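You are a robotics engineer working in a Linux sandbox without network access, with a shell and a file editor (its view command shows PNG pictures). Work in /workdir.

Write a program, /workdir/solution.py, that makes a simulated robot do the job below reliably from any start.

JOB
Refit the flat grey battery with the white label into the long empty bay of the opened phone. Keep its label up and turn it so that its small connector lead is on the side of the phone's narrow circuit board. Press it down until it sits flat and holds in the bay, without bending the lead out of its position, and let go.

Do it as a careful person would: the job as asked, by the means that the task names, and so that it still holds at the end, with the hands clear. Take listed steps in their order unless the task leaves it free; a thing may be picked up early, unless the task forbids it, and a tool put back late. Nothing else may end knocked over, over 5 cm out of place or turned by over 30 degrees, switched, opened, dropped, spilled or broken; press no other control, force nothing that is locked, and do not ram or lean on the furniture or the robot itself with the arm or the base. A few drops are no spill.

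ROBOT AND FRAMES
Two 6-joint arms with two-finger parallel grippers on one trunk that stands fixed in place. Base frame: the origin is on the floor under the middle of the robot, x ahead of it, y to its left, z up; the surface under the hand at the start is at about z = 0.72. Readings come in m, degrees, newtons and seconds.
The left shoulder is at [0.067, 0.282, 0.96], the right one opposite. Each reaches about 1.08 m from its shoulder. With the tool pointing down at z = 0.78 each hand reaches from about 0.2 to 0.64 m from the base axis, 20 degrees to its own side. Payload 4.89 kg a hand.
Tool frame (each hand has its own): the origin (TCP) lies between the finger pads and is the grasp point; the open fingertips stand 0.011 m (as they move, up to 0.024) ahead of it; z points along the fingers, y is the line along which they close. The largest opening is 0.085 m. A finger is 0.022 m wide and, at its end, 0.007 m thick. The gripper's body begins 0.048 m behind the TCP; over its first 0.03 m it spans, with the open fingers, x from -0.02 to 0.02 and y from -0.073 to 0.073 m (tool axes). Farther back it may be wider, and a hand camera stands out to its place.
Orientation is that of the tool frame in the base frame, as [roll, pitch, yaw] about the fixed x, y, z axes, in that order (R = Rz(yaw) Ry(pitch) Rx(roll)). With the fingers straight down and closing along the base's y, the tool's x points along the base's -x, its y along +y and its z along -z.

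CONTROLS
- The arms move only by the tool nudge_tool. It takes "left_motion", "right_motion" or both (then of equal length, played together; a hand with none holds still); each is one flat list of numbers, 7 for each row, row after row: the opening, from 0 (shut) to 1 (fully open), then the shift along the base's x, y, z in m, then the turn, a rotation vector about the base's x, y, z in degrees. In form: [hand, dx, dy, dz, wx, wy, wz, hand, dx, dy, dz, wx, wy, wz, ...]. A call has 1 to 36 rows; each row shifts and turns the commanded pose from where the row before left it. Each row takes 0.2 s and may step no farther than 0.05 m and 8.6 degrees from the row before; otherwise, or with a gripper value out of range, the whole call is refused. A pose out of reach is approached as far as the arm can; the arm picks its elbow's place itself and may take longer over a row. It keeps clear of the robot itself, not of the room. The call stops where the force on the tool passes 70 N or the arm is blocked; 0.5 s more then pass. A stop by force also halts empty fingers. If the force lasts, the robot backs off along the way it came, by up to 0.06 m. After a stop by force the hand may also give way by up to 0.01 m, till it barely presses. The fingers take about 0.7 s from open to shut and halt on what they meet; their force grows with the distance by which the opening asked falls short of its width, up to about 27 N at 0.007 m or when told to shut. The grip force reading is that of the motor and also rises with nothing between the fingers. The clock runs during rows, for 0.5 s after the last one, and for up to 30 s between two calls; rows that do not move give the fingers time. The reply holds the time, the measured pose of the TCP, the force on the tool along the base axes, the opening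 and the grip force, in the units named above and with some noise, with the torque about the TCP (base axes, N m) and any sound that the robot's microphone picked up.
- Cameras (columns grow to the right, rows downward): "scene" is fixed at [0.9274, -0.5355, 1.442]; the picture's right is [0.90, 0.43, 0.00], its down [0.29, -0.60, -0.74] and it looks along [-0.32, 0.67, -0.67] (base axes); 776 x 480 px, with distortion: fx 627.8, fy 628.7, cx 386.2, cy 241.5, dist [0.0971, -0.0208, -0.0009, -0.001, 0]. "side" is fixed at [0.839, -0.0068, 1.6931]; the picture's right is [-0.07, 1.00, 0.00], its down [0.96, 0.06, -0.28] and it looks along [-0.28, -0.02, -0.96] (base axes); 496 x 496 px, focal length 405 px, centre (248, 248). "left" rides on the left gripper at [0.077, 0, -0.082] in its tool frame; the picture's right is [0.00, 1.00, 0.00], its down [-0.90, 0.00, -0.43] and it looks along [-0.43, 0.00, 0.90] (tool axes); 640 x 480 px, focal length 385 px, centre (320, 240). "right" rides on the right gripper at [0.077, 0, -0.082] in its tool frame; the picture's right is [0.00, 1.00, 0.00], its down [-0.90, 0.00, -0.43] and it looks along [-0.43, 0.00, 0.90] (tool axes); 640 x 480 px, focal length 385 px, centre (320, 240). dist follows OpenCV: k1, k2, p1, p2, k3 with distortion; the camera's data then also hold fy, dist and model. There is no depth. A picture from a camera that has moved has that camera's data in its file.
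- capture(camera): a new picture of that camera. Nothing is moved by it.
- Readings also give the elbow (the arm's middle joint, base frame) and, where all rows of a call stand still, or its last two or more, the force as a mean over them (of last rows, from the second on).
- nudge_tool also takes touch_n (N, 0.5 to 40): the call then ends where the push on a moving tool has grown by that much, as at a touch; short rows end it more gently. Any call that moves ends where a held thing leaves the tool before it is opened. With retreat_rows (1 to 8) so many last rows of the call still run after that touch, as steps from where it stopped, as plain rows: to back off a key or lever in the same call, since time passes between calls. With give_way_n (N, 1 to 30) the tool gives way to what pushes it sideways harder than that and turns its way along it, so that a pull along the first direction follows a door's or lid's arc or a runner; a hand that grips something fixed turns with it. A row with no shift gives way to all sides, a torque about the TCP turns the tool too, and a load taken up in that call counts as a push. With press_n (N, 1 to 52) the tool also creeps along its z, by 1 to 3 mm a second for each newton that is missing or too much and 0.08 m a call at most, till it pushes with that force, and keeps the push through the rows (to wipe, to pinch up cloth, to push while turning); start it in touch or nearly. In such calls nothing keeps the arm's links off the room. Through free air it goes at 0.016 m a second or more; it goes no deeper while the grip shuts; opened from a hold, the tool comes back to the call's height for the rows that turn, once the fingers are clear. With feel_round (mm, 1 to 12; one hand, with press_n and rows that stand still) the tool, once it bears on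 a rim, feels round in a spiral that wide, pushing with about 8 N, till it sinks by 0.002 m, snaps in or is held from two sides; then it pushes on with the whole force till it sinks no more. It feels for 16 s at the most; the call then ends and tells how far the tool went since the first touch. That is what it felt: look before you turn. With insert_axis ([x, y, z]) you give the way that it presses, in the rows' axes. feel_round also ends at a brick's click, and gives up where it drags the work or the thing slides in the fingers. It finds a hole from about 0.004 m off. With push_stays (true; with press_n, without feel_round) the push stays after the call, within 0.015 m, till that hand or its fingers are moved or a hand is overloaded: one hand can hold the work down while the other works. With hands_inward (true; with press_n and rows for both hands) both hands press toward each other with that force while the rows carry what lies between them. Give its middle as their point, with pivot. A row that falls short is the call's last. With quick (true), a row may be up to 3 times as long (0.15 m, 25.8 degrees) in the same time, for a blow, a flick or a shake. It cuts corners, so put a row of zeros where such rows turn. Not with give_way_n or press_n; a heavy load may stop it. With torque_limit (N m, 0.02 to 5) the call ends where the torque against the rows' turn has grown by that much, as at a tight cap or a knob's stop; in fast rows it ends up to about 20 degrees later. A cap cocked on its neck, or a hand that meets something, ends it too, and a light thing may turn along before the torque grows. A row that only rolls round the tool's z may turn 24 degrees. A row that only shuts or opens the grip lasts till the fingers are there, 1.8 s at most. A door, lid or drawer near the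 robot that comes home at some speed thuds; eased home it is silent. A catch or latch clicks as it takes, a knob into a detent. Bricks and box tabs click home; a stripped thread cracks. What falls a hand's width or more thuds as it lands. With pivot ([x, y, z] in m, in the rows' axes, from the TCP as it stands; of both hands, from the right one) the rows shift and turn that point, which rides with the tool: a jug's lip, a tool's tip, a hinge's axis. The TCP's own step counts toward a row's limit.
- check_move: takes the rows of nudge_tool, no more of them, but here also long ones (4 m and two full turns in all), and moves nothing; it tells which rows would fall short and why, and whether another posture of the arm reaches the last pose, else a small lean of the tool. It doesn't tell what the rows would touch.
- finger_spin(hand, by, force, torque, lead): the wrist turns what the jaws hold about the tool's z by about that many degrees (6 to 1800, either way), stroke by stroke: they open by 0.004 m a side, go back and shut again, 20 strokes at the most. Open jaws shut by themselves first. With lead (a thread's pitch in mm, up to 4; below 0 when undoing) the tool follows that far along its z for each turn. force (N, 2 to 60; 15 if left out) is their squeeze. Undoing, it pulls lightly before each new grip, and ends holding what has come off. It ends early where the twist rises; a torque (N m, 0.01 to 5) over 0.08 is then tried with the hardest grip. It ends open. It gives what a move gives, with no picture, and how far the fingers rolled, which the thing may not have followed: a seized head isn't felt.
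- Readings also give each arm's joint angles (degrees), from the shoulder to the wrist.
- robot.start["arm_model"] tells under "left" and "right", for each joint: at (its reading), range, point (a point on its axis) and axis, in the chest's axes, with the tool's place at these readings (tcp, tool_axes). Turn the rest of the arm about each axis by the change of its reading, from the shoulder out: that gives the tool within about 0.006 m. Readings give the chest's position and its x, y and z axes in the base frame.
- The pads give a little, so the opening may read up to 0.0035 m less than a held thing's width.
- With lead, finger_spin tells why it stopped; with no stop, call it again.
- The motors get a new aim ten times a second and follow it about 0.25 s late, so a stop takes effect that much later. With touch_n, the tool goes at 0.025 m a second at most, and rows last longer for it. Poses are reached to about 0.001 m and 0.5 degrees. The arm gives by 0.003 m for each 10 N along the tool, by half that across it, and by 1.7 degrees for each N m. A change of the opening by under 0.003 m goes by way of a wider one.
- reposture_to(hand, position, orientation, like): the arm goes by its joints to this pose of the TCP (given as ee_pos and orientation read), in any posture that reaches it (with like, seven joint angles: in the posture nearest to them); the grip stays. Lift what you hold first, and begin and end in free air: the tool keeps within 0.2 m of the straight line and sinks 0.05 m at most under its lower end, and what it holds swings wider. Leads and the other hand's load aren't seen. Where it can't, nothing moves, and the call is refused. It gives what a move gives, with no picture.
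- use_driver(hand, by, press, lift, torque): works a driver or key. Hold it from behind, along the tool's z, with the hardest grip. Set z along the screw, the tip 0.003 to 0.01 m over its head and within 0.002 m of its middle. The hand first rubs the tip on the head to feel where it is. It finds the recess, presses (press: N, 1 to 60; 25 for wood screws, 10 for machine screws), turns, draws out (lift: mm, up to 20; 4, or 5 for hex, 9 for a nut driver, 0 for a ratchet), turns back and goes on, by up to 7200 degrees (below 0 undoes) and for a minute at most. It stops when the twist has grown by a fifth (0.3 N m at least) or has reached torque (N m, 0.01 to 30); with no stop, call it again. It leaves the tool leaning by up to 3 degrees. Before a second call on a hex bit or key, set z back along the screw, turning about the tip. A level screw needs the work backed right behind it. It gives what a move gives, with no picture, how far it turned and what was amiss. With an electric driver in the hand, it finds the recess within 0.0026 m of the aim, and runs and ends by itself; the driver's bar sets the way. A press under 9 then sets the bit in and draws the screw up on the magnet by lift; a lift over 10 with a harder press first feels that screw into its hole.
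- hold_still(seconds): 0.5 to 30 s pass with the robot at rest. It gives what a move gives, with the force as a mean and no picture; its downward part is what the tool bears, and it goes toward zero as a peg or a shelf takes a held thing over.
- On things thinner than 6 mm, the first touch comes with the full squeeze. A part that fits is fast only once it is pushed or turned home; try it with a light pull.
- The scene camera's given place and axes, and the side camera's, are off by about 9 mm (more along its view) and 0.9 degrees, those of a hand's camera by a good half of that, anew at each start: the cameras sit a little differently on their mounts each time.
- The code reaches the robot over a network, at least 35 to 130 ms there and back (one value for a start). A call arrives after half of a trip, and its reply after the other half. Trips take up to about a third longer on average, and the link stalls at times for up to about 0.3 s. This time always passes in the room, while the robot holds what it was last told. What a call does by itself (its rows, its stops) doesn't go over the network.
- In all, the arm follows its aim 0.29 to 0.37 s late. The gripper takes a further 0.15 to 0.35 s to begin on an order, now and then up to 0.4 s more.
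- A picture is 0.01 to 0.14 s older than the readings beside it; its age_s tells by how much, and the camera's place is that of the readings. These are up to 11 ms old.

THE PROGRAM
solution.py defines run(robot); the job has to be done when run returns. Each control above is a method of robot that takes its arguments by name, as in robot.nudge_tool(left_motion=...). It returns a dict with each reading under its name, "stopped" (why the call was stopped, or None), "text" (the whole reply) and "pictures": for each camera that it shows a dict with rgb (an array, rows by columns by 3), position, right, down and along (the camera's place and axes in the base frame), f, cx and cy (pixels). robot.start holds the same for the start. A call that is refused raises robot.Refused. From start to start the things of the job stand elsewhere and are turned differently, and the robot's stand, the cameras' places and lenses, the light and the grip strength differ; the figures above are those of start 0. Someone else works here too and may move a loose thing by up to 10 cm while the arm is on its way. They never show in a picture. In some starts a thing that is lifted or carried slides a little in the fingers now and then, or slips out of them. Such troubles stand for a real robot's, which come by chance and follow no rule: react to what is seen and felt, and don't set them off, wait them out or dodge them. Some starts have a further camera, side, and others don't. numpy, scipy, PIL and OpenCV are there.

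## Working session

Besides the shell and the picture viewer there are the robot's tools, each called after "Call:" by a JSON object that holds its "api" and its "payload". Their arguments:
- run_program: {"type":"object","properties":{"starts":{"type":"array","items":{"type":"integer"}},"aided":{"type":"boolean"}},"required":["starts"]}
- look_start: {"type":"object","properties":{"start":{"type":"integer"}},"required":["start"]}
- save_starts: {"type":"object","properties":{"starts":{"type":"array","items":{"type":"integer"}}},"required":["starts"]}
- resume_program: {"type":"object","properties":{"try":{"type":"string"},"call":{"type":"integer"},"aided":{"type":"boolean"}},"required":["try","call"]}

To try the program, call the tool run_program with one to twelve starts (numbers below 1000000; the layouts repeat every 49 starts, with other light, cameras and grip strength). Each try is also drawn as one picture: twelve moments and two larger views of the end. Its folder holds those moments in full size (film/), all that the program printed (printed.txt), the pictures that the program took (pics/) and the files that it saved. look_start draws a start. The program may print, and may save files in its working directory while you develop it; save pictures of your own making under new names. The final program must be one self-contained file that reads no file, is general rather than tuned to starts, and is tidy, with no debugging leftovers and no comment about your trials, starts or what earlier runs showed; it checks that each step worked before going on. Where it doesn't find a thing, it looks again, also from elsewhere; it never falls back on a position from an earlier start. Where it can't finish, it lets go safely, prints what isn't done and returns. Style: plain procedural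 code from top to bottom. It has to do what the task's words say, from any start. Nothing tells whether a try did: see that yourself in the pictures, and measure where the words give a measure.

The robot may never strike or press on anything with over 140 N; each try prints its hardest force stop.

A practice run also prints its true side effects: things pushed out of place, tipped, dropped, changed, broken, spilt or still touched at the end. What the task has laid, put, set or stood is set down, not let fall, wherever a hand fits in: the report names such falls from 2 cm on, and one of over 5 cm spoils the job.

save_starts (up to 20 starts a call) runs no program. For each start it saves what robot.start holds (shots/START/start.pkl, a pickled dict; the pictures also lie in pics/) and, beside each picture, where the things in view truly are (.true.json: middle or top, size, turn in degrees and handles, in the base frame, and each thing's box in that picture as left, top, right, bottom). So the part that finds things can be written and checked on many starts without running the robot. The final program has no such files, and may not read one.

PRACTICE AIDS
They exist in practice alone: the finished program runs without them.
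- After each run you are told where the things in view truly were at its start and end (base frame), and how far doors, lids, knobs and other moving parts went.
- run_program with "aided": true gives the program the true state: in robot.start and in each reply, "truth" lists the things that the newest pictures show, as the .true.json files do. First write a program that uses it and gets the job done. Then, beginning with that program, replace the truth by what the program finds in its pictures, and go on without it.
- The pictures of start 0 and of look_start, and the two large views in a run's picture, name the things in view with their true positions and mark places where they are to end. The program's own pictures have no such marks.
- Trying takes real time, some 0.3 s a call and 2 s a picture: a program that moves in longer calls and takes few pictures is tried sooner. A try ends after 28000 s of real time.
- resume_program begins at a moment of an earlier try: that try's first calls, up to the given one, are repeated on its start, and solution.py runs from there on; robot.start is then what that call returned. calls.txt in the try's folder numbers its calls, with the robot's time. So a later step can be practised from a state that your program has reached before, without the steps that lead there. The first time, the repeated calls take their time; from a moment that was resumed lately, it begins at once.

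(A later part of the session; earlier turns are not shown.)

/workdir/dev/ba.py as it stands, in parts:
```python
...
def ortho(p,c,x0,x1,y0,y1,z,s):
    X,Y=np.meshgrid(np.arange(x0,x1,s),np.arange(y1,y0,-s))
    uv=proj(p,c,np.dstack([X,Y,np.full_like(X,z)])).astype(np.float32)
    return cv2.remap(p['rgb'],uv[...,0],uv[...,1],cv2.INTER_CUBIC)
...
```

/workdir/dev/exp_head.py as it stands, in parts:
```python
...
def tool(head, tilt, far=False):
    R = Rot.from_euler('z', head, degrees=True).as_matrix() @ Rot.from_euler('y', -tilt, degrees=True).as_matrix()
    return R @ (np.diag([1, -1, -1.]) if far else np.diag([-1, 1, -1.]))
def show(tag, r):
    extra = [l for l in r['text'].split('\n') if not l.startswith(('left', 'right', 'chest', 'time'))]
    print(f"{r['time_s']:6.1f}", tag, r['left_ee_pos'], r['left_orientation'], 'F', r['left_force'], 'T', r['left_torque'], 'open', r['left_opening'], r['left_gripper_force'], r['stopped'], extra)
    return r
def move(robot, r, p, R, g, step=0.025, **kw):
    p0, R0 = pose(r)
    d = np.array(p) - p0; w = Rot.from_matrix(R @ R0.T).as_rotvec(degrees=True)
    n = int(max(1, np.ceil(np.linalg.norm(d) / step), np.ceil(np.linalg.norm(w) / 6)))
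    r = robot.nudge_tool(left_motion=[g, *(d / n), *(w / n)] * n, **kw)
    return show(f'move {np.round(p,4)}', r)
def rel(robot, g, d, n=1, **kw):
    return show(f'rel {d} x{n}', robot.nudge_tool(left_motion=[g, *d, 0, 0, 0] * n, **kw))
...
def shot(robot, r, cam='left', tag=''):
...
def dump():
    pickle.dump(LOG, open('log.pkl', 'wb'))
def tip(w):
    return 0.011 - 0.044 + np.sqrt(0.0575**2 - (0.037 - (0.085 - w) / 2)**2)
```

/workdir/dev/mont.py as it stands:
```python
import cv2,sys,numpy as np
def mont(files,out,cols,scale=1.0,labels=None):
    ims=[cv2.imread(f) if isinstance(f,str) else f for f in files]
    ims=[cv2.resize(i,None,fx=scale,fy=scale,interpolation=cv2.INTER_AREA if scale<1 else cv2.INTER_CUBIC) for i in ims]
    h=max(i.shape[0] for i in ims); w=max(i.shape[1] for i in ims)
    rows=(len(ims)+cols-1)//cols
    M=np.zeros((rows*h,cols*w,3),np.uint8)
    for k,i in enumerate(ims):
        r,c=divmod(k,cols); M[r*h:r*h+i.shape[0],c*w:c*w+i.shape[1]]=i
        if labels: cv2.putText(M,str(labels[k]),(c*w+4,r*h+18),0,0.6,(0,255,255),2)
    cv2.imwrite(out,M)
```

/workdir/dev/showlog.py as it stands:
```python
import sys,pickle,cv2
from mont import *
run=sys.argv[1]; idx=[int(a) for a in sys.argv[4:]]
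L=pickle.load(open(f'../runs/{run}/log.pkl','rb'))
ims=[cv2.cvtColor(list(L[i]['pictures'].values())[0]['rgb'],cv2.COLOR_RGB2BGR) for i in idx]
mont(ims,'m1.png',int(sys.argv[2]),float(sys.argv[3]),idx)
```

View /workdir/dev/m1.png

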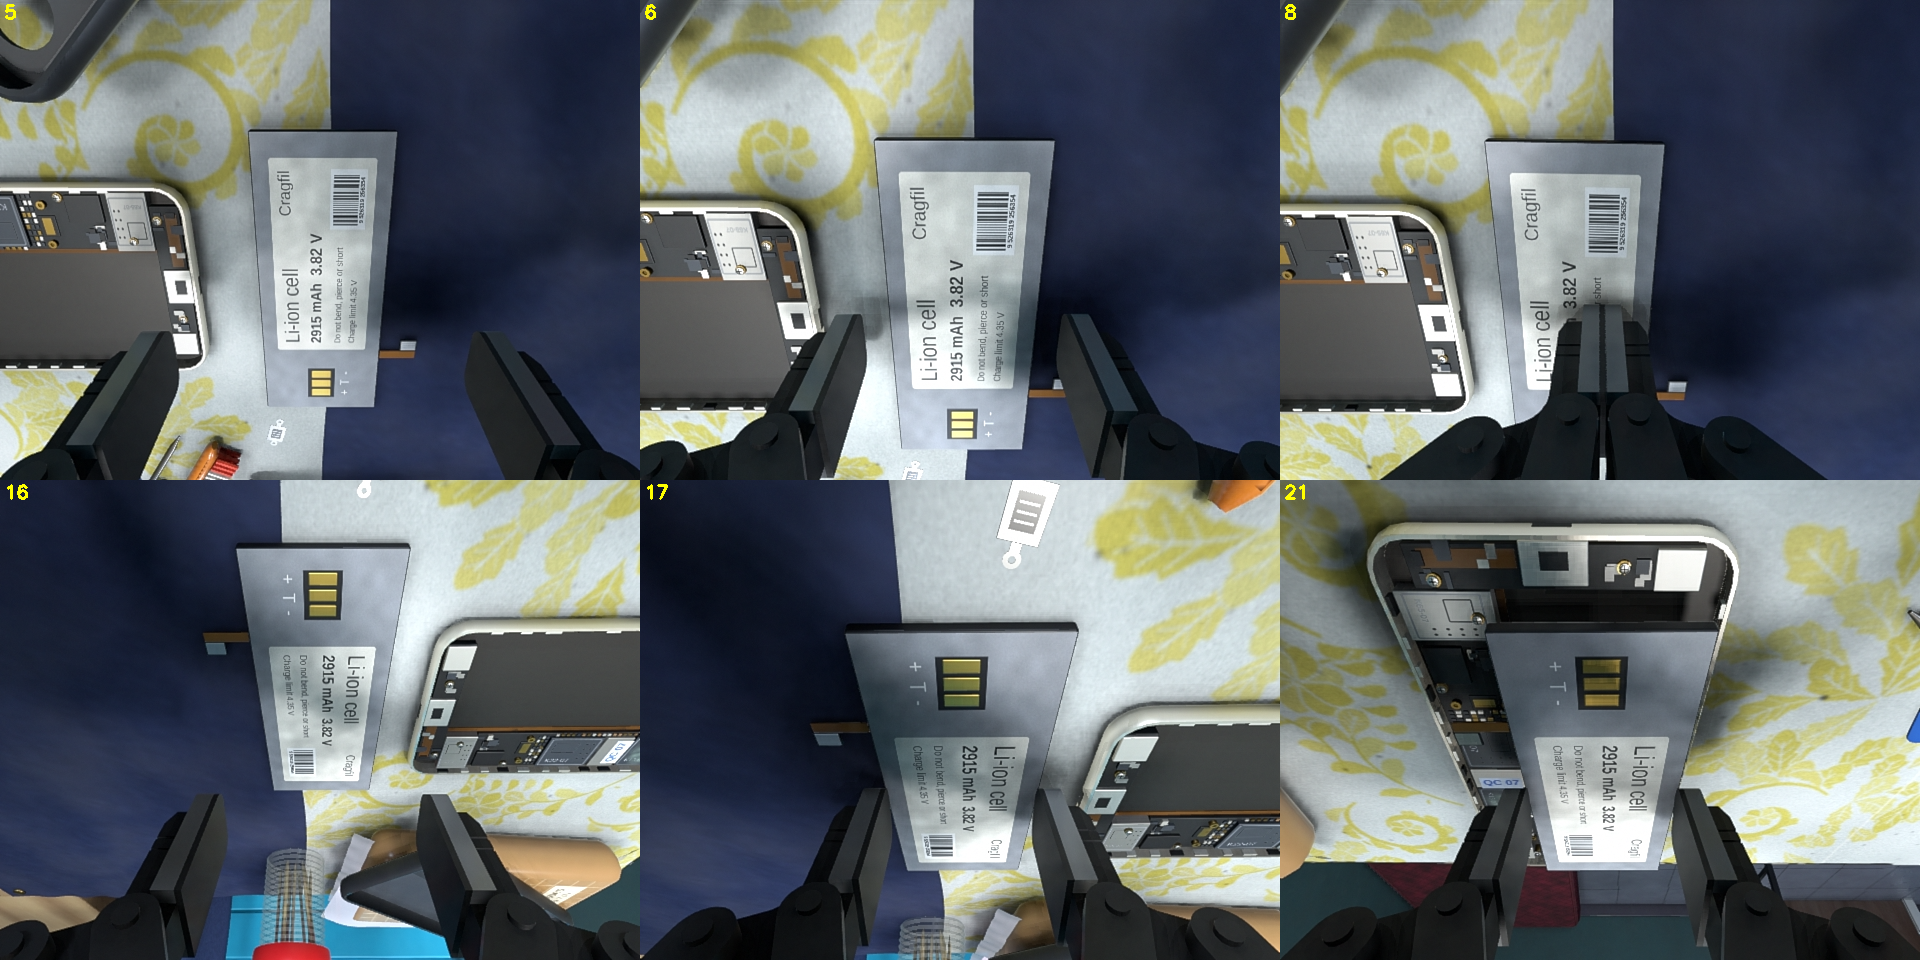

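```bash
cd /workdir; cat dev/exp_head.py - > solution.py <<'E'
def hold(robot): return show('hold', robot.hold_still(seconds=0.5))
def run(robot):
    r = robot.start
    r = move(robot, r, [0.64, 0.06, 0.97], tool(0, 0), 1)
    r = move(robot, r, [0.72, 0.06, 0.90], tool(0, 0), 1); r = hold(robot); shot(robot, r)
    r = move(robot, r, [0.82, 0.06, 0.80], tool(0, 0), 1); r = hold(robot); T = shot(robot, r)
    b = np.array(T['phone battery']['centre'])
    g = 0.03 / 0.085
    r = move(robot, r, [b[0], b[1], 0.724 + tip(0.03) + 0.006], tool(0, 0), g)
    r = rel(robot, g, [0, 0, -0.001], 14, touch_n=2.5)
    r = rel(robot, g, [-0.005, 0, 0], 4, press_n=3); shot(robot, r)
    r = rel(robot, g, [-0.005, 0, 0], 4, press_n=6); shot(robot, r)
    r = rel(robot, g, [-0.01, 0, 0], 6, press_n=4); shot(robot, r)
    r = show('turn', robot.nudge_tool(left_motion=[g, 0, 0, 0, 0, 0, 5] * 6, press_n=4)); shot(robot, r)
    r = rel(robot, g, [0, 0, 0.02], 3); T = shot(robot, r)
    for tilt, up, close in [(22, 0.003, [0]), (22, 0.004, [0.052, 0.048, 0.044, 0.040]), (22, 0.005, [0.052, 0.048, 0.044, 0.040]), (22, 0.002, [0.052, 0.048, 0.044, 0.040]), (0, 0.003, [0.052, 0.048, 0.044, 0.040]), (0, 0.002, [0.040])]:
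        print('=== tilt', tilt, 'up', up, close)
        b = T['phone battery']; R = tool(b['yaw'], tilt); g = 0.056 / 0.085
        low = lambda w: R @ [0.011, 0, tip(w)]
        at = np.array([*b['centre'][:2], 0.72]) - (0.004 if tilt else 0.011) * np.array([np.cos(np.radians(b['yaw'])), np.sin(np.radians(b['yaw'])), 0])
        r = move(robot, r, at - low(0.047) + [0, 0, 0.05], R, 1); r = hold(robot); shot(robot, r)
        r = move(robot, r, at - low(0.047) + [0, 0, 0.012], R, g)
        r = rel(robot, g, [0, 0, -0.001], 20, touch_n=2.5)
        r = rel(robot, g, [0, 0, up])
        r = show('close', robot.nudge_tool(left_motion=[v for w in close for v in [w / 0.085, 0, 0, 0, 0, 0, 0]]))
        gc = close[-1] / 0.085
        r = rel(robot, gc, [0, 0, 0.003], 5); r = hold(robot); shot(robot, r)
        r = show('shake', robot.nudge_tool(left_motion=[gc, 0.02, 0, 0, 0, 0, 0] * 2 + [gc, -0.02, 0, 0, 0, 0, 0] * 2)); shot(robot, r)
        r = rel(robot, gc, [0, 0, -0.001], 22, touch_n=2.5)
        r = rel(robot, g, [0, 0, 0])
        r = rel(robot, g, [0, 0, 0.02], 2); T = shot(robot, r)
    dump()
E
```

```text
(no output)
```

Call:
{"api": "run_program", "payload": {"starts": [0], "aided": true}}

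```text
start 0: the program ran to its end; ended at 160 s after 115 calls; force stops 0; side effects: none; picture: runs/007_start0/film.png
truly, at the start (base frame, m): opened phone middle [0.926, 0.035, 0.723], turned -4.0 degrees; navy curtain middle [0.674, -0.332, 1.033], its own corners [[0.654, -0.499, 0.153], [0.683, -0.158, 0.154], [0.687, -0.155, 1.91], [0.669, -0.5, 1.91]], 2% lying open; alcohol bottle cap middle [0.45, -0.05, 0.822], turned 90.0 degrees; alcohol bottle middle [0.45, -0.05, 0.766], turned 90.0 degrees; plastic spudger middle [0.55, 0.35, 0.723], turned 90.0 degrees; parts case handle middle [0.465, 0.1, 0.806], turned to -0.0 degrees (shut 0.0, open 178.0); parts case lid middle [0.45, 0.1, 0.792], turned to -0.0 degrees (shut 0.0, open 100.0); parts case latch middle [0.492, 0.1, 0.756], turned to 0.0 degrees (shut 0.0, open 80.0); teal precision screwdriver middle [0.55, 0.156, 0.728], turned 90.0 degrees; rosin block middle [0.446, 0.122, 0.731], turned 95.0 degrees; glass screen guard middle [0.702, 0.321, 0.72], turned 142.0 degrees; aluminium parts case middle [0.45, 0.1, 0.745], turned 90.0 degrees; driver swivel cap middle [0.55, 0.087, 0.726], turned to 0.0 degrees (shut 0.0, open 360.0); sealed cleaner tin middle [0.779, 0.223, 0.788], turned 83.0 degrees; spare flex board middle [0.438, 0.076, 0.736], turned 113.0 degrees; amber tape roll middle [0.444, 0.074, 0.729], turned 87.0 degrees
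truly, at the end (base frame, m): opened phone middle [0.926, 0.035, 0.723], turned -4.0 degrees; phone battery middle [0.724, 0.071, 0.722], turned -89.0 degrees; phone battery lead middle [0.691, 0.097, 0.723], turned to -0.0 degrees (shut 0.0, open 95.0); battery cover middle [0.821, 0.137, 0.72], turned -35.0 degrees; toothpick middle [0.805, -0.065, 0.753], turned 90.0 degrees; sealed cleaner tin middle [0.786, 0.222, 0.788], turned 93.0 degrees; toothpick middle [0.804, -0.072, 0.753], turned 90.0 degrees; toothpick middle [0.809, -0.073, 0.753], turned 90.0 degrees; toothpick pot cap middle [0.809, -0.076, 0.784], turned 90.0 degrees; toothpick middle [0.8, -0.079, 0.753], turned 90.0 degrees; toothpick pot middle [0.809, -0.076, 0.752], turned 90.0 degrees; toothpick middle [0.806, -0.08, 0.753], turned 90.0 degrees; toothpick middle [0.819, -0.082, 0.753], turned 90.0 degrees; toothpick middle [0.814, -0.086, 0.753], turned 90.0 degrees; phone display middle [0.833, 0.216, 0.794], turned 175.0 degrees; driver swivel cap middle [0.55, 0.087, 0.726], turned to 0.0 degrees (shut 0.0, open 360.0)
truly, parts that move: parts case handle turns from 0 (shut) to 178 (open) degrees: -0 at the start, -0 to -0 on the way, -0 at the end; parts case lid turns from 0 (shut) to 100 (open) degrees: -0 at the start, -0 to -0 on the way, -0 at the end; parts case latch turns from 0 (shut) to 80 (open) degrees: 0 at the start, 0 to 0 on the way, 0 at the end; driver swivel cap turns from 0 (shut) to 360 (open) degrees: 0 at the start, 0 to 0 on the way, 0 at the end; phone battery lead turns from 0 (shut) to 95 (open) degrees: -0 at the start, -0 to -0 on the way, -0 at the end
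e commanded pose now lies on the row's line, as far along as the tool got ["stopped in row 17 (left hand): the force on the tool changed by as much as was asked; the commanded pose now lies on the row's line, as far along as the tool got"]
 147.5 rel [0, 0, 0.002] x1 [0.7248, 0.0705, 0.7419] [179.7, 0.2, 90.8] F [0.0, -0.2, -0.3] T [0.0, 0.04, 0.02] open 0.0563 0.1 None []
 148.9 close [0.7248, 0.0704, 0.7421] [179.8, 0.2, 90.8] F [-0.1, 0.3, 0.0] T [-0.02, -0.01, 0.01] open 0.0468 21.4 None []
 150.6 rel [0, 0, 0.003] x5 [0.7238, 0.0715, 0.757] [179.7, 0.2, 90.8] F [0.4, 0.4, 0.4] T [-0.01, 0.01, -0.02] open 0.0468 21.0 None []
 151.7 hold [0.7238, 0.0716, 0.7568] [179.8, 0.2, 90.8] F [0.2, 0.5, -1.6] T [0.0, -0.02, 0.0] open 0.0468 20.9 None []
   shot 28  [('phone battery', [0.724, 0.071, 0.737], -89.0, 0, None, [0.735, 0.738]), ('opened phone', [0.926, 0.035, 0.723], -4.0, 0, None, [0.72, 0.727]), ('phone battery lead', [0.69, 0.098, 0.737], None, None, -0.0, None)]
      cam in tool [ 77.1   0.5 -81.8] [-0.4308  0.0017  0.9025] 0.016
 153.4 shake [0.7247, 0.0721, 0.7574] [179.7, 0.2, 90.8] F [-0.8, -0.3, -0.6] T [-0.02, -0.01, -0.01] open 0.0468 20.7 None []
   shot 29  [('phone battery', [0.725, 0.072, 0.737], -89.0, 0, None, [0.735, 0.739]), ('opened phone', [0.926, 0.035, 0.723], -4.0, 0, None, [0.72, 0.727]), ('phone battery lead', [0.691, 0.098, 0.738], None, None, -0.0, None)]
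      cam in tool [ 77.    0.7 -81.9] [-0.4307  0.0003  0.9025] 0.028
 157.8 rel [0, 0, -0.001] x22 [0.7242, 0.0712, 0.7421] [179.8, 0.2, 90.8] F [0.7, 0.5, 0.7] T [-0.02, 0.02, -0.01] open 0.0468 20.9 stopped in row 18 (left hand): the force on the tool changed by as much as was asked; the commanded pose now lies on the row's line, as far along as the tool got ["stopped in row 18 (left hand): the force on the tool changed by as much as was asked; the commanded pose now lies on the row's line, as far along as the tool got"]
 159.2 rel [0, 0, 0] x1 [0.7242, 0.0712, 0.7421] [179.8, 0.2, 90.8] F [1.0, 0.1, 0.2] T [0.0, 0.02, 0.03] open 0.056 0.2 None []
 160.3 rel [0, 0, 0.02] x2 [0.7241, 0.0697, 0.7817] [179.8, 0.2, 90.8] F [0.8, 0.1, 0.7] T [0.02, 0.01, 0.0] open 0.056 0.0 None []
   shot 30  [('phone battery', [0.724, 0.071, 0.722], -89.0, 0, None, [0.72, 0.724]), ('opened phone', [0.926, 0.035, 0.723], -4.0, 0, None, [0.72, 0.727]), ('phone battery lead', [0.691, 0.097, 0.723], None, None, -0.0, None)]
      cam in tool [ 77.3   0.3 -82.1] [-0.4306  0.0015  0.9025] 0.043
```

```bash
cd /workdir; cat > dev/pr.sh <<'E'
grep -v "cam in tool" /workdir/runs/$1/printed.txt | sed -e "s/'phone battery lead'/L/; s/'phone battery'/B/; s/'opened phone'/P/; s/, None//g; s/None \[\]//; s/the force on the tool changed by as much.*/touch/; s/(P, [^)]*), //; s/ T \[[^]]*\]//" | cut -c1-220
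E
bash dev/pr.sh 007_start0; python3 - <<'E'
import pickle
L=pickle.load(open('/workdir/runs/007_start0/log.pkl','rb'))
for i,l in enumerate(L):
    print(i,[(t['name'][:14],t['centre'],t['yaw']) for t in l['truth'] if t['name'] in('sealed cleaner tin','battery cover')])
E
```

```text
   3.1 move [0.64 0.06 0.97] [0.6391, 0.058, 0.9698] [179.9, -0.1, -180.0] F [-0.2, -0.3, -0.4] open 0.0852 0.0 
   4.8 move [0.72 0.06 0.9 ] [0.7221, 0.0621, 0.8995] [180.0, -0.1, -180.0] F [0.2, -0.7, 0.8] open 0.0852 0.2 
   6.0 hold [0.7219, 0.0622, 0.8993] [180.0, 0.0, -180.0] F [-0.9, 0.4, 0.2] open 0.0852 0.0 
   shot 0  [(B, [0.82, 0.07, 0.722], -90.0, 0, [0.72, 0.724]), (L, [0.786, 0.097, 0.723], -0.0)]
   8.0 move [0.82 0.06 0.8 ] [0.8193, 0.0588, 0.8009] [180.0, -0.1, -180.0] F [0.4, 0.1, 0.9] open 0.0852 0.0 
   9.2 hold [0.8191, 0.0589, 0.8007] [180.0, 0.0, -180.0] F [0.1, -0.5, 0.0] open 0.0852 0.1 
   shot 1  [(B, [0.82, 0.07, 0.722], -90.0, 0, [0.72, 0.724]), (L, [0.786, 0.097, 0.723], -0.0)]
  11.1 move [0.82   0.07   0.7537] [0.8185, 0.0702, 0.7549] [-180.0, -0.2, -180.0] F [0.0, -0.3, 0.4] open 0.0295 0.0 
  13.4 rel [0, 0, -0.001] x14 [0.82, 0.0696, 0.747] [-180.0, -0.2, -180.0] F [0.6, 0.2, 0.1] open 0.0295 0.1 stopped in row 9 (left hand): touch
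  15.0 rel [-0.005, 0, 0] x4 [0.8002, 0.0696, 0.7468] [-180.0, 0.1, -180.0] F [1.4, 1.5, 3.9] open 0.0295 0.1 
   shot 2  [(B, [0.802, 0.07, 0.722], -90.0, 0, [0.72, 0.724]), (L, [0.768, 0.097, 0.723], -0.0)]
  16.6 rel [-0.005, 0, 0] x4 [0.7802, 0.0697, 0.7471] [-180.0, 0.2, -180.0] F [1.6, 0.5, 5.7] open 0.0299 0.3 
   shot 3  [(B, [0.782, 0.07, 0.722], -90.0, 0, [0.72, 0.724]), (L, [0.749, 0.097, 0.723], -0.0)]
  18.7 rel [-0.01, 0, 0] x6 [0.7207, 0.0699, 0.747] [-180.0, 0.2, -180.0] F [1.3, 0.1, 4.2] open 0.0298 0.3 
   shot 4  [(B, [0.723, 0.07, 0.722], -90.0, 0, [0.72, 0.724]), (L, [0.689, 0.097, 0.723], -0.0)]
  20.8 turn [0.7194, 0.0703, 0.7471] [-180.0, 0.1, -150.0] F [-1.4, 0.2, 4.7] open 0.03 0.1 
   shot 5  [(B, [0.723, 0.07, 0.722], -89.0, 0, [0.72, 0.724]), (L, [0.689, 0.097, 0.723], -0.0)]
  22.3 rel [0, 0, 0.02] x3 [0.7203, 0.07, 0.8049] [-180.0, 0.1, -150.0] F [0.0, -0.8, 0.6] open 0.0298 0.0 
   shot 6  [(B, [0.723, 0.07, 0.722], -89.0, 0, [0.72, 0.724]), (L, [0.689, 0.097, 0.723], -0.0)]
=== tilt 22 up 0.003 [0]
  27.4 move [0.723  0.0719 0.7942] [0.7227, 0.0721, 0.7949] [-179.9, 22.0, 91.1] F [0.6, 0.1, -0.7] open 0.0851 0.0 
  28.5 hold [0.7227, 0.072, 0.7949] [-179.9, 21.9, 90.7] F [0.4, 0.3, -0.6] open 0.0851 0.0 
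   shot 7  [(B, [0.723, 0.07, 0.722], -89.0, 0, [0.72, 0.724]), (L, [0.689, 0.097, 0.723], -0.0)]
  30.4 move [0.723  0.0719 0.7562] [0.7223, 0.0731, 0.7553] [-179.9, 21.9, 91.2] F [0.9, 0.3, -0.7] open 0.0565 0.1 
  34.2 rel [0, 0, -0.001] x20 [0.722, 0.0714, 0.7425] [-179.9, 21.9, 91.2] F [0.8, -0.5, 0.5] open 0.0565 0.1 stopped in row 16 (left hand): touch
  35.2 rel [0, 0, 0.003] x1 [0.7219, 0.0714, 0.7453] [-179.9, 21.9, 91.2] F [-0.3, 0.6, -0.1] open 0.0565 0.1 
  37.1 close [0.7219, 0.0714, 0.7455] [-179.9, 21.9, 91.2] F [0.0, -0.4, 0.9] open 0.0467 26.1 
  38.8 rel [0, 0, 0.003] x5 [0.722, 0.0729, 0.7599] [-179.9, 21.9, 91.2] F [0.2, 0.1, 0.4] open 0.0467 26.3 
  40.0 hold [0.7219, 0.0729, 0.7599] [-179.9, 21.9, 91.2] F [-0.5, -0.4, 0.1] open 0.0467 26.5 
   shot 8  [(B, [0.722, 0.072, 0.736], -89.0, 0, [0.734, 0.738]), (L, [0.688, 0.098, 0.737], -0.0)]
  41.6 shake [0.7222, 0.0714, 0.7603] [-179.9, 21.9, 91.2] F [-0.1, 0.0, -0.5] open 0.0467 26.7 
   shot 9  [(B, [0.722, 0.07, 0.737], -89.0, 0, [0.735, 0.739]), (L, [0.688, 0.096, 0.738], -0.0)]
  45.8 rel [0, 0, -0.001] x22 [0.7216, 0.0722, 0.7456] [-179.9, 21.9, 91.2] F [-0.3, 0.1, 0.2] open 0.0467 26.7 stopped in row 17 (left hand): touch
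  47.1 rel [0, 0, 0] x1 [0.7216, 0.0722, 0.7455] [-179.9, 21.9, 91.2] F [1.1, 0.1, 0.0] open 0.0565 0.0 
  48.3 rel [0, 0, 0.02] x2 [0.7214, 0.0722, 0.7857] [-179.9, 21.9, 91.3] F [0.0, 0.2, 0.6] open 0.0565 0.0 
   shot 10  [(B, [0.722, 0.071, 0.722], -89.0, 0, [0.72, 0.724]), (L, [0.688, 0.097, 0.723], -0.0)]
=== tilt 22 up 0.004 [0.052, 0.048, 0.044, 0.04]
  50.0 move [0.722  0.0729 0.7942] [0.7215, 0.0731, 0.7945] [-179.9, 21.9, 91.2] F [0.6, -0.6, -0.3] open 0.0852 0.0 
  51.1 hold [0.7215, 0.0731, 0.7944] [-179.9, 21.9, 91.2] F [-0.3, 0.9, 0.3] open 0.0852 0.0 
   shot 11  [(B, [0.722, 0.071, 0.722], -89.0, 0, [0.72, 0.724]), (L, [0.688, 0.097, 0.723], -0.0)]
  52.4 move [0.722  0.0729 0.7562] [0.7218, 0.0727, 0.7555] [179.9, 22.4, 90.7] F [0.2, -0.4, 0.4] open 0.0566 0.0 
  56.4 rel [0, 0, -0.001] x20 [0.7233, 0.0721, 0.7425] [179.9, 22.4, 90.7] F [0.6, -0.3, 0.4] open 0.0566 0.2 stopped in row 17 (left hand): touch
  57.3 rel [0, 0, 0.004] x1 [0.7234, 0.0721, 0.7466] [179.9, 22.4, 90.7] F [-0.4, -0.2, -1.0] open 0.0566 0.1 
  60.3 close [0.7234, 0.0723, 0.7484] [179.8, 22.4, 90.6] F [-0.3, 0.1, 1.5] open 0.038 0.2 stopped in row 4 (left hand): the held thing left the tool; the commanded pose is now the measured one ['stopped in row 4 (left 
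  62.1 rel [0, 0, 0.003] x5 [0.723, 0.0724, 0.7634] [179.7, 22.4, 90.6] F [0.5, 0.4, -0.6] open 0.0398 0.1 
  63.2 hold [0.7231, 0.0724, 0.7635] [179.7, 22.4, 90.6] F [0.1, 0.5, 0.0] open 0.0398 0.1 
   shot 12  [(B, [0.728, 0.07, 0.722], -89.0, 0, [0.72, 0.724]), (L, [0.694, 0.097, 0.723], -0.0)]
  64.9 shake [0.7232, 0.0719, 0.7643] [179.6, 22.4, 90.6] F [0.7, 0.2, 0.1] open 0.0398 0.1 
   shot 13  [(B, [0.728, 0.07, 0.722], -89.0, 0, [0.72, 0.724]), (L, [0.694, 0.097, 0.723], -0.0)]
  69.2 rel [0, 0, -0.001] x22 [0.7242, 0.0725, 0.7484] [179.7, 22.4, 90.6] F [-0.4, -0.7, 0.5] open 0.0398 0.1 stopped in row 18 (left hand): touch
  70.8 rel [0, 0, 0] x1 [0.7242, 0.0725, 0.7484] [179.7, 22.4, 90.6] F [-0.1, 0.7, -1.0] open 0.056 0.1 
  71.9 rel [0, 0, 0.02] x2 [0.7225, 0.0727, 0.7879] [179.7, 22.4, 90.6] F [0.2, 0.7, -0.2] open 0.056 0.1 
   shot 14  [(B, [0.728, 0.07, 0.722], -89.0, 0, [0.72, 0.724]), (L, [0.694, 0.097, 0.723], -0.0)]
=== tilt 22 up 0.005 [0.052, 0.048, 0.044, 0.04]
  73.6 move [0.728  0.0719 0.7942] [0.7287, 0.0723, 0.7951] [179.9, 21.9, 91.2] F [0.9, 0.3, 0.2] open 0.0852 0.0 
  74.7 hold [0.7287, 0.0723, 0.7951] [179.9, 21.9, 91.2] F [0.1, 0.5, -0.1] open 0.0852 0.0 
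   shot 15  [(B, [0.728, 0.07, 0.722], -89.0, 0, [0.72, 0.724]), (L, [0.694, 0.097, 0.723], -0.0)]
  76.0 move [0.728  0.0719 0.7562] [0.728, 0.0703, 0.7554] [179.9, 22.0, 90.7] F [-1.4, 0.1, 0.0] open 0.0562 0.1 
  79.6 rel [0, 0, -0.001] x20 [0.7283, 0.0717, 0.7423] [179.9, 21.9, 90.7] F [0.4, -0.7, 0.0] open 0.0562 0.1 stopped in row 15 (left hand): touch
  80.6 rel [0, 0, 0.005] x1 [0.7282, 0.0715, 0.7479] [179.9, 21.9, 90.7] F [0.3, 1.4, -1.1] open 0.0562 0.0 
  82.3 close [0.7278, 0.0711, 0.7484] [-179.7, 22.2, 90.8] F [-0.8, 0.2, 2.3] open 0.0407 0.2 
  84.0 rel [0, 0, 0.003] x5 [0.7289, 0.0711, 0.7616] [-179.7, 22.2, 90.8] F [-0.6, 0.0, -0.1] open 0.0406 0.0 
  85.2 hold [0.7289, 0.0711, 0.7615] [-179.7, 22.2, 90.8] F [0.2, 0.3, -0.5] open 0.0406 0.0 
   shot 16  [(B, [0.726, 0.07, 0.722], -89.0, 0, [0.72, 0.724]), (L, [0.692, 0.097, 0.723], -0.0)]
  86.8 shake [0.7292, 0.0713, 0.7609] [-179.8, 22.2, 90.9] F [0.5, 0.1, -0.7] open 0.0406 0.1 
   shot 17  [(B, [0.726, 0.07, 0.722], -89.0, 0, [0.72, 0.724]), (L, [0.692, 0.097, 0.723], -0.0)]
  91.2 rel [0, 0, -0.001] x22 [0.7284, 0.0711, 0.7481] [-179.6, 22.2, 90.9] F [-0.6, -0.2, 1.4] open 0.0408 0.1 stopped in row 18 (left hand): touch
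  92.7 rel [0, 0, 0] x1 [0.7284, 0.0711, 0.7481] [-179.6, 22.2, 90.9] F [-0.3, -0.8, -0.1] open 0.0571 0.0 
  93.8 rel [0, 0, 0.02] x2 [0.7283, 0.0707, 0.7879] [-179.8, 22.2, 90.8] F [0.2, -0.2, 0.6] open 0.0571 0.0 
   shot 18  [(B, [0.726, 0.07, 0.722], -89.0, 0, [0.72, 0.724]), (L, [0.692, 0.096, 0.723], -0.0)]
=== tilt 22 up 0.002 [0.052, 0.048, 0.044, 0.04]
  95.5 move [0.726  0.0719 0.7942] [0.7266, 0.0721, 0.7943] [-179.8, 22.2, 90.8] F [-0.9, 0.5, -0.5] open 0.085 0.1 
  96.7 hold [0.7266, 0.0721, 0.7944] [-179.9, 22.2, 90.8] F [-0.4, -0.6, -0.8] open 0.085 0.2 
   shot 19  [(B, [0.726, 0.07, 0.722], -89.0, 0, [0.72, 0.724]), (L, [0.692, 0.096, 0.723], -0.0)]
  98.5 move [0.726  0.0719 0.7562] [0.7253, 0.0719, 0.755] [179.7, 22.0, 91.1] F [0.8, -0.8, -0.8] open 0.0562 0.0 
 102.5 rel [0, 0, -0.001] x20 [0.7254, 0.0727, 0.7424] [179.7, 22.0, 91.2] F [0.1, -0.5, 0.1] open 0.0562 0.2 stopped in row 17 (left hand): touch
 103.4 rel [0, 0, 0.002] x1 [0.7252, 0.0726, 0.7444] [179.7, 22.0, 91.2] F [0.2, -0.8, 0.2] open 0.0562 0.0 
 105.2 close [0.725, 0.0721, 0.7448] [179.8, 21.5, 91.2] F [-0.1, 1.3, 0.6] open 0.0468 24.9 
 106.9 rel [0, 0, 0.003] x5 [0.7262, 0.0724, 0.7594] [179.8, 21.5, 91.2] F [-0.2, 0.1, -0.6] open 0.0468 25.0 
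 108.1 hold [0.7261, 0.0724, 0.7591] [179.8, 21.5, 91.2] F [1.0, -0.4, 0.3] open 0.0468 24.9 
   shot 20  [(B, [0.726, 0.07, 0.736], -89.0, 0, [0.734, 0.738]), (L, [0.692, 0.096, 0.737], -0.0)]
 109.7 shake [0.7248, 0.073, 0.7592] [179.8, 21.5, 91.2] F [0.2, -0.1, 0.0] open 0.0468 25.3 
   shot 21  [(B, [0.725, 0.071, 0.736], -89.0, 0, [0.735, 0.738]), (L, [0.691, 0.097, 0.737], -0.0)]
 114.0 rel [0, 0, -0.001] x22 [0.7257, 0.0723, 0.7449] [179.8, 21.5, 91.2] F [-0.7, -0.1, 0.4] open 0.0468 25.4 stopped in row 17 (left hand): touch
 115.3 rel [0, 0, 0] x1 [0.7257, 0.0723, 0.7449] [179.8, 21.5, 91.2] F [0.3, 1.0, 0.3] open 0.0559 0.1 
 116.5 rel [0, 0, 0.02] x2 [0.7266, 0.0727, 0.7858] [179.8, 21.5, 91.2] F [0.3, 0.4, -0.8] open 0.0559 0.0 
   shot 22  [(B, [0.726, 0.07, 0.722], -89.0, 0, [0.72, 0.724]), (L, [0.692, 0.096, 0.723], -0.0)]
=== tilt 0 up 0.003 [0.052, 0.048, 0.044, 0.04]
 118.1 move [0.726  0.07   0.7916] [0.7253, 0.0696, 0.7919] [-180.0, 0.4, 91.3] F [-0.1, 0.1, -0.3] open 0.0847 0.0 
 119.3 hold [0.7251, 0.0694, 0.7918] [-180.0, 0.4, 91.2] F [-0.2, 0.8, 1.3] open 0.0847 0.0 
   shot 23  [(B, [0.726, 0.07, 0.722], -89.0, 0, [0.72, 0.724]), (L, [0.692, 0.096, 0.723], -0.0)]
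 120.5 move [0.726  0.07   0.7536] [0.7257, 0.0702, 0.7535] [-179.8, -0.1, 90.7] F [-0.3, -0.3, 0.2] open 0.056 0.1 
 124.4 rel [0, 0, -0.001] x20 [0.7257, 0.0702, 0.7399] [-179.9, 0.0, 90.7] F [-0.2, 0.2, 1.1] open 0.056 0.1 stopped in row 16 (left hand): touch
 125.3 rel [0, 0, 0.003] x1 [0.7261, 0.0693, 0.7433] [-179.9, 0.0, 90.7] F [-0.1, 0.6, -0.5] open 0.056 0.0 
 127.2 close [0.7263, 0.0695, 0.7457] [180.0, 0.0, 90.7] F [-1.0, 0.6, 6.3] open 0.0403 2.8 
 128.9 rel [0, 0, 0.003] x5 [0.7247, 0.0697, 0.7572] [180.0, 0.0, 90.7] F [0.8, 0.5, 0.4] open 0.0396 0.1 
 130.0 hold [0.7247, 0.0697, 0.7571] [180.0, 0.0, 90.7] F [-1.0, 0.2, -0.6] open 0.0396 0.0 
   shot 24  [(B, [0.725, 0.07, 0.722], -89.0, 0, [0.72, 0.724]), (L, [0.691, 0.097, 0.723], -0.0)]
 131.7 shake [0.7254, 0.069, 0.7581] [180.0, 0.0, 90.8] F [-0.3, 0.6, 0.9] open 0.0396 0.1 
   shot 25  [(B, [0.725, 0.07, 0.722], -89.0, 0, [0.72, 0.724]), (L, [0.691, 0.097, 0.723], -0.0)]
 135.3 rel [0, 0, -0.001] x22 [0.7258, 0.0703, 0.7461] [-179.9, 0.0, 90.7] F [-0.6, 0.5, 0.6] open 0.0396 0.1 stopped in row 14 (left hand): touch
 136.8 rel [0, 0, 0] x1 [0.7258, 0.0704, 0.7461] [-179.9, 0.0, 90.7] F [0.0, -0.3, 0.6] open 0.0569 0.1 
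 137.9 rel [0, 0, 0.02] x2 [0.7268, 0.0693, 0.7853] [180.0, 0.1, 90.7] F [-1.1, 0.3, -0.4] open 0.0569 0.0 
   shot 26  [(B, [0.725, 0.07, 0.722], -89.0, 0, [0.72, 0.724]), (L, [0.691, 0.097, 0.723], -0.0)]
=== tilt 0 up 0.002 [0.04]
 139.6 move [0.725  0.07   0.7916] [0.7246, 0.0698, 0.7918] [-179.7, -0.4, 91.2] F [0.0, 0.8, 0.0] open 0.0851 0.1 
 140.8 hold [0.7247, 0.0698, 0.7919] [-179.7, -0.4, 91.2] F [-0.3, 1.1, 0.0] open 0.0851 0.1 
   shot 27  [(B, [0.725, 0.07, 0.722], -89.0, 0, [0.72, 0.724]), (L, [0.691, 0.097, 0.723], -0.0)]
 142.6 move [0.725  0.07   0.7536] [0.724, 0.0708, 0.7534] [179.7, 0.2, 90.8] F [0.3, 0.4, 0.2] open 0.0563 0.1 
 146.6 rel [0, 0, -0.001] x20 [0.7246, 0.0706, 0.7398] [179.8, 0.2, 90.8] F [-0.4, -0.6, 0.7] open 0.0563 0.1 stopped in row 17 (left hand): touch
 147.5 rel [0, 0, 0.002] x1 [0.7248, 0.0705, 0.7419] [179.7, 0.2, 90.8] F [0.0, -0.2, -0.3] open 0.0563 0.1 
 148.9 close [0.7248, 0.0704, 0.7421] [179.8, 0.2, 90.8] F [-0.1, 0.3, 0.0] open 0.0468 21.4 
 150.6 rel [0, 0, 0.003] x5 [0.7238, 0.0715, 0.757] [179.7, 0.2, 90.8] F [0.4, 0.4, 0.4] open 0.0468 21.0 
 151.7 hold [0.7238, 0.0716, 0.7568] [179.8, 0.2, 90.8] F [0.2, 0.5, -1.6] open 0.0468 20.9 
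   shot 28  [(B, [0.724, 0.071, 0.737], -89.0, 0, [0.735, 0.738]), (L, [0.69, 0.098, 0.737], -0.0)]
 153.4 shake [0.7247, 0.0721, 0.7574] [179.7, 0.2, 90.8] F [-0.8, -0.3, -0.6] open 0.0468 20.7 
   shot 29  [(B, [0.725, 0.072, 0.737], -89.0, 0, [0.735, 0.739]), (L, [0.691, 0.098, 0.738], -0.0)]
 157.8 rel [0, 0, -0.001] x22 [0.7242, 0.0712, 0.7421] [179.8, 0.2, 90.8] F [0.7, 0.5, 0.7] open 0.0468 20.9 stopped in row 18 (left hand): touch
 159.2 rel [0, 0, 0] x1 [0.7242, 0.0712, 0.7421] [179.8, 0.2, 90.8] F [1.0, 0.1, 0.2] open 0.056 0.2 
 160.3 rel [0, 0, 0.02] x2 [0.7241, 0.0697, 0.7817] [179.8, 0.2, 90.8] F [0.8, 0.1, 0.7] open 0.056 0.0 
   shot 30  [(B, [0.724, 0.071, 0.722], -89.0, 0, [0.72, 0.724]), (L, [0.691, 0.097, 0.723], -0.0)]
0 [('sealed cleaner', [0.779, 0.223, 0.788], 83.0), ('battery cover', [0.83, 0.134, 0.722], -14.0)]
1 [('battery cover', [0.83, 0.134, 0.722], -14.0)]
2 [('battery cover', [0.821, 0.137, 0.72], -35.0), ('sealed cleaner', [0.779, 0.223, 0.788], 83.0)]
3 [('battery cover', [0.821, 0.137, 0.72], -35.0), ('sealed cleaner', [0.779, 0.223, 0.788], 83.0)]
4 [('battery cover', [0.821, 0.137, 0.72], -35.0), ('sealed cleaner', [0.779, 0.223, 0.788], 83.0)]
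5 [('battery cover', [0.821, 0.137, 0.72], -35.0), ('sealed cleaner', [0.779, 0.223, 0.788], 83.0)]
6 [('battery cover', [0.821, 0.137, 0.72], -35.0), ('sealed cleaner', [0.779, 0.223, 0.788], 83.0)]
7 [('battery cover', [0.821, 0.137, 0.72], -35.0), ('sealed cleaner', [0.779, 0.223, 0.788], 83.0)]
8 [('battery cover', [0.821, 0.137, 0.72], -35.0), ('sealed cleaner', [0.779, 0.223, 0.788], 83.0)]
9 [('battery cover', [0.821, 0.137, 0.72], -35.0), ('sealed cleaner', [0.785, 0.222, 0.788], 92.0)]
10 [('battery cover', [0.821, 0.137, 0.72], -35.0), ('sealed cleaner', [0.785, 0.222, 0.788], 92.0)]
11 [('battery cover', [0.821, 0.137, 0.72], -35.0), ('sealed cleaner', [0.785, 0.222, 0.788], 92.0)]
12 [('battery cover', [0.821, 0.137, 0.72], -35.0), ('sealed cleaner', [0.785, 0.222, 0.788], 92.0)]
13 [('battery cover', [0.821, 0.137, 0.72], -35.0), ('sealed cleaner', [0.786, 0.222, 0.788], 92.0)]
14 [('battery cover', [0.821, 0.137, 0.72], -35.0), ('sealed cleaner', [0.786, 0.222, 0.788], 92.0)]
15 [('battery cover', [0.821, 0.137, 0.72], -35.0), ('sealed cleaner', [0.786, 0.222, 0.788], 92.0)]
16 [('battery cover', [0.821, 0.137, 0.72], -35.0), ('sealed cleaner', [0.786, 0.222, 0.788], 92.0)]
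17 [('battery cover', [0.821, 0.137, 0.72], -35.0), ('sealed cleaner', [0.786, 0.222, 0.788], 93.0)]
18 [('battery cover', [0.821, 0.137, 0.72], -35.0), ('sealed cleaner', [0.786, 0.222, 0.788], 93.0)]
19 [('battery cover', [0.821, 0.137, 0.72], -35.0), ('sealed cleaner', [0.786, 0.222, 0.788], 93.0)]
20 [('battery cover', [0.821, 0.137, 0.72], -35.0), ('sealed cleaner', [0.786, 0.222, 0.788], 93.0)]
21 [('battery cover', [0.821, 0.137, 0.72], -35.0), ('sealed cleaner', [0.786, 0.222, 0.788], 93.0)]
22 [('battery cover', [0.821, 0.137, 0.72], -35.0), ('sealed cleaner', [0.786, 0.222, 0.788], 93.0)]
23 [('battery cover', [0.821, 0.137, 0.72], -35.0), ('sealed cleaner', [0.786, 0.222, 0.788], 93.0)]
24 [('battery cover', [0.821, 0.137, 0.72], -35.0), ('sealed cleaner', [0.786, 0.222, 0.788], 93.0)]
25 [('battery cover', [0.821, 0.137, 0.72], -35.0), ('sealed cleaner', [0.786, 0.222, 0.788], 93.0)]
26 [('battery cover', [0.821, 0.137, 0.72], -35.0), ('sealed cleaner', [0.786, 0.222, 0.788], 93.0)]
27 [('battery cover', [0.821, 0.137, 0.72], -35.0), ('sealed cleaner', [0.786, 0.222, 0.788], 93.0)]
28 [('battery cover', [0.821, 0.137, 0.72], -35.0), ('sealed cleaner', [0.786, 0.222, 0.788], 93.0)]
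29 [('battery cover', [0.821, 0.137, 0.72], -35.0), ('sealed cleaner', [0.786, 0.222, 0.788], 93.0)]
30 [('battery cover', [0.821, 0.137, 0.72], -35.0), ('sealed cleaner', [0.786, 0.222, 0.788], 93.0)]
```

View /workdir/runs/007_start0/film.png

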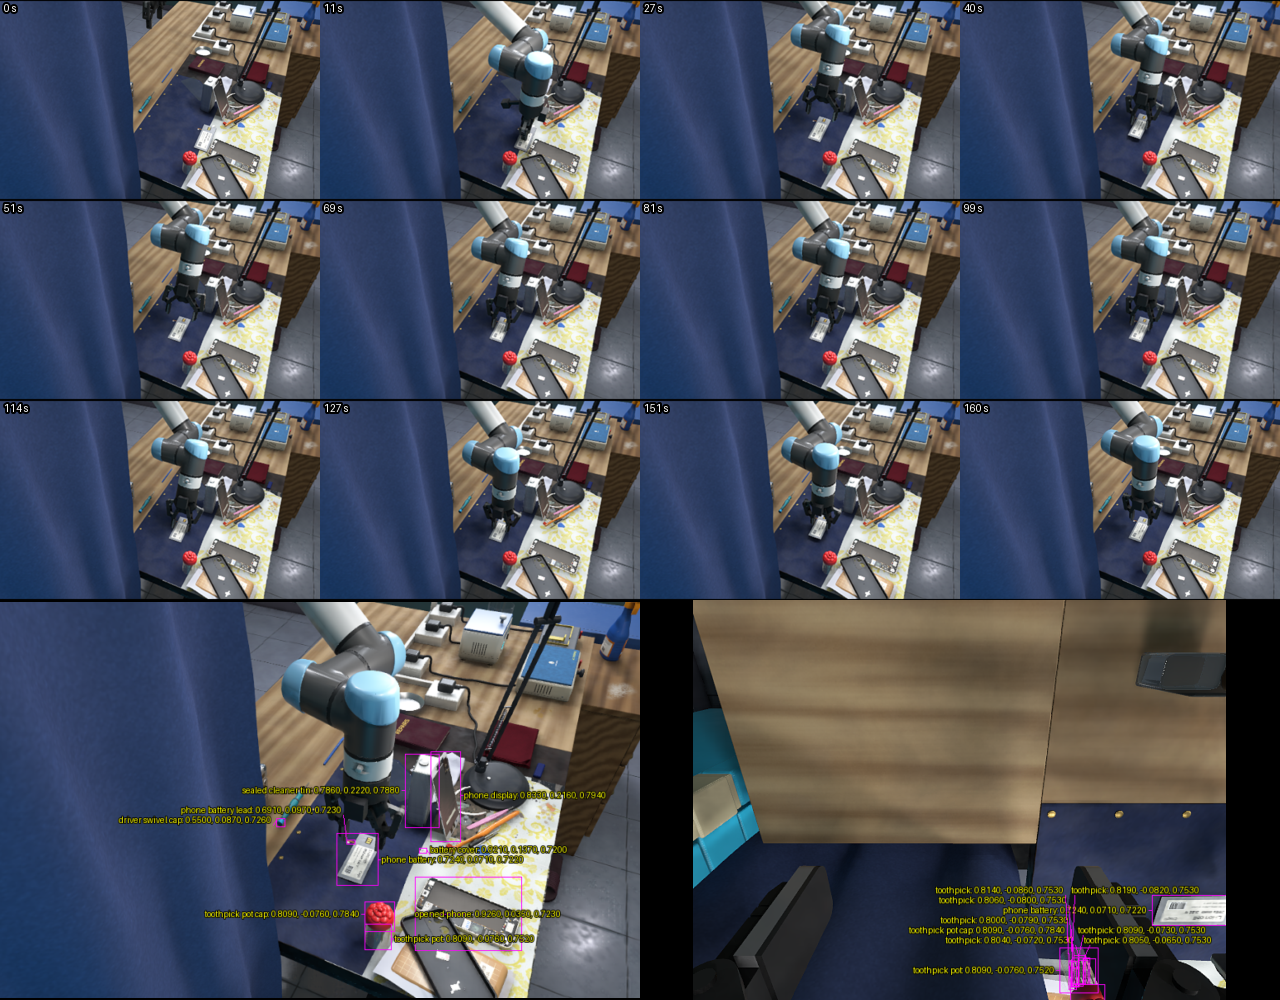

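```bash
cd /workdir/dev; python3 showlog.py 007_start0 2 1.4 0 1 2 7; python3 - <<'E'
import sys; sys.path.insert(0,'.')
import pickle,numpy as np,cv2,json,glob
from ba import ortho
from mont import *
ims=[]
for i in range(49):
    d=pickle.load(open(f'../shots/{i}/start.pkl','rb'))
    T={}
    for f in glob.glob(f'../shots/{i}/pics/*.true.json'):
        for t in json.load(open(f))['things']: T[t['name']]=t
    off=np.array(T['sealed cleaner tin']['centre'])-[0.729,0.173,0.788] if 'sealed cleaner tin' in T else np.array([0.05,0.05,0])
    p=d['pictures']['side']
    ims.append(cv2.cvtColor(ortho(p,np.zeros(6),0.71+off[0],0.92+off[0],-0.07+off[1],0.15+off[1],0.722,0.0008),cv2.COLOR_RGB2BGR))
mont(ims,'m2.png',7,1,list(range(49)))
E
```

```text
(no output)
```

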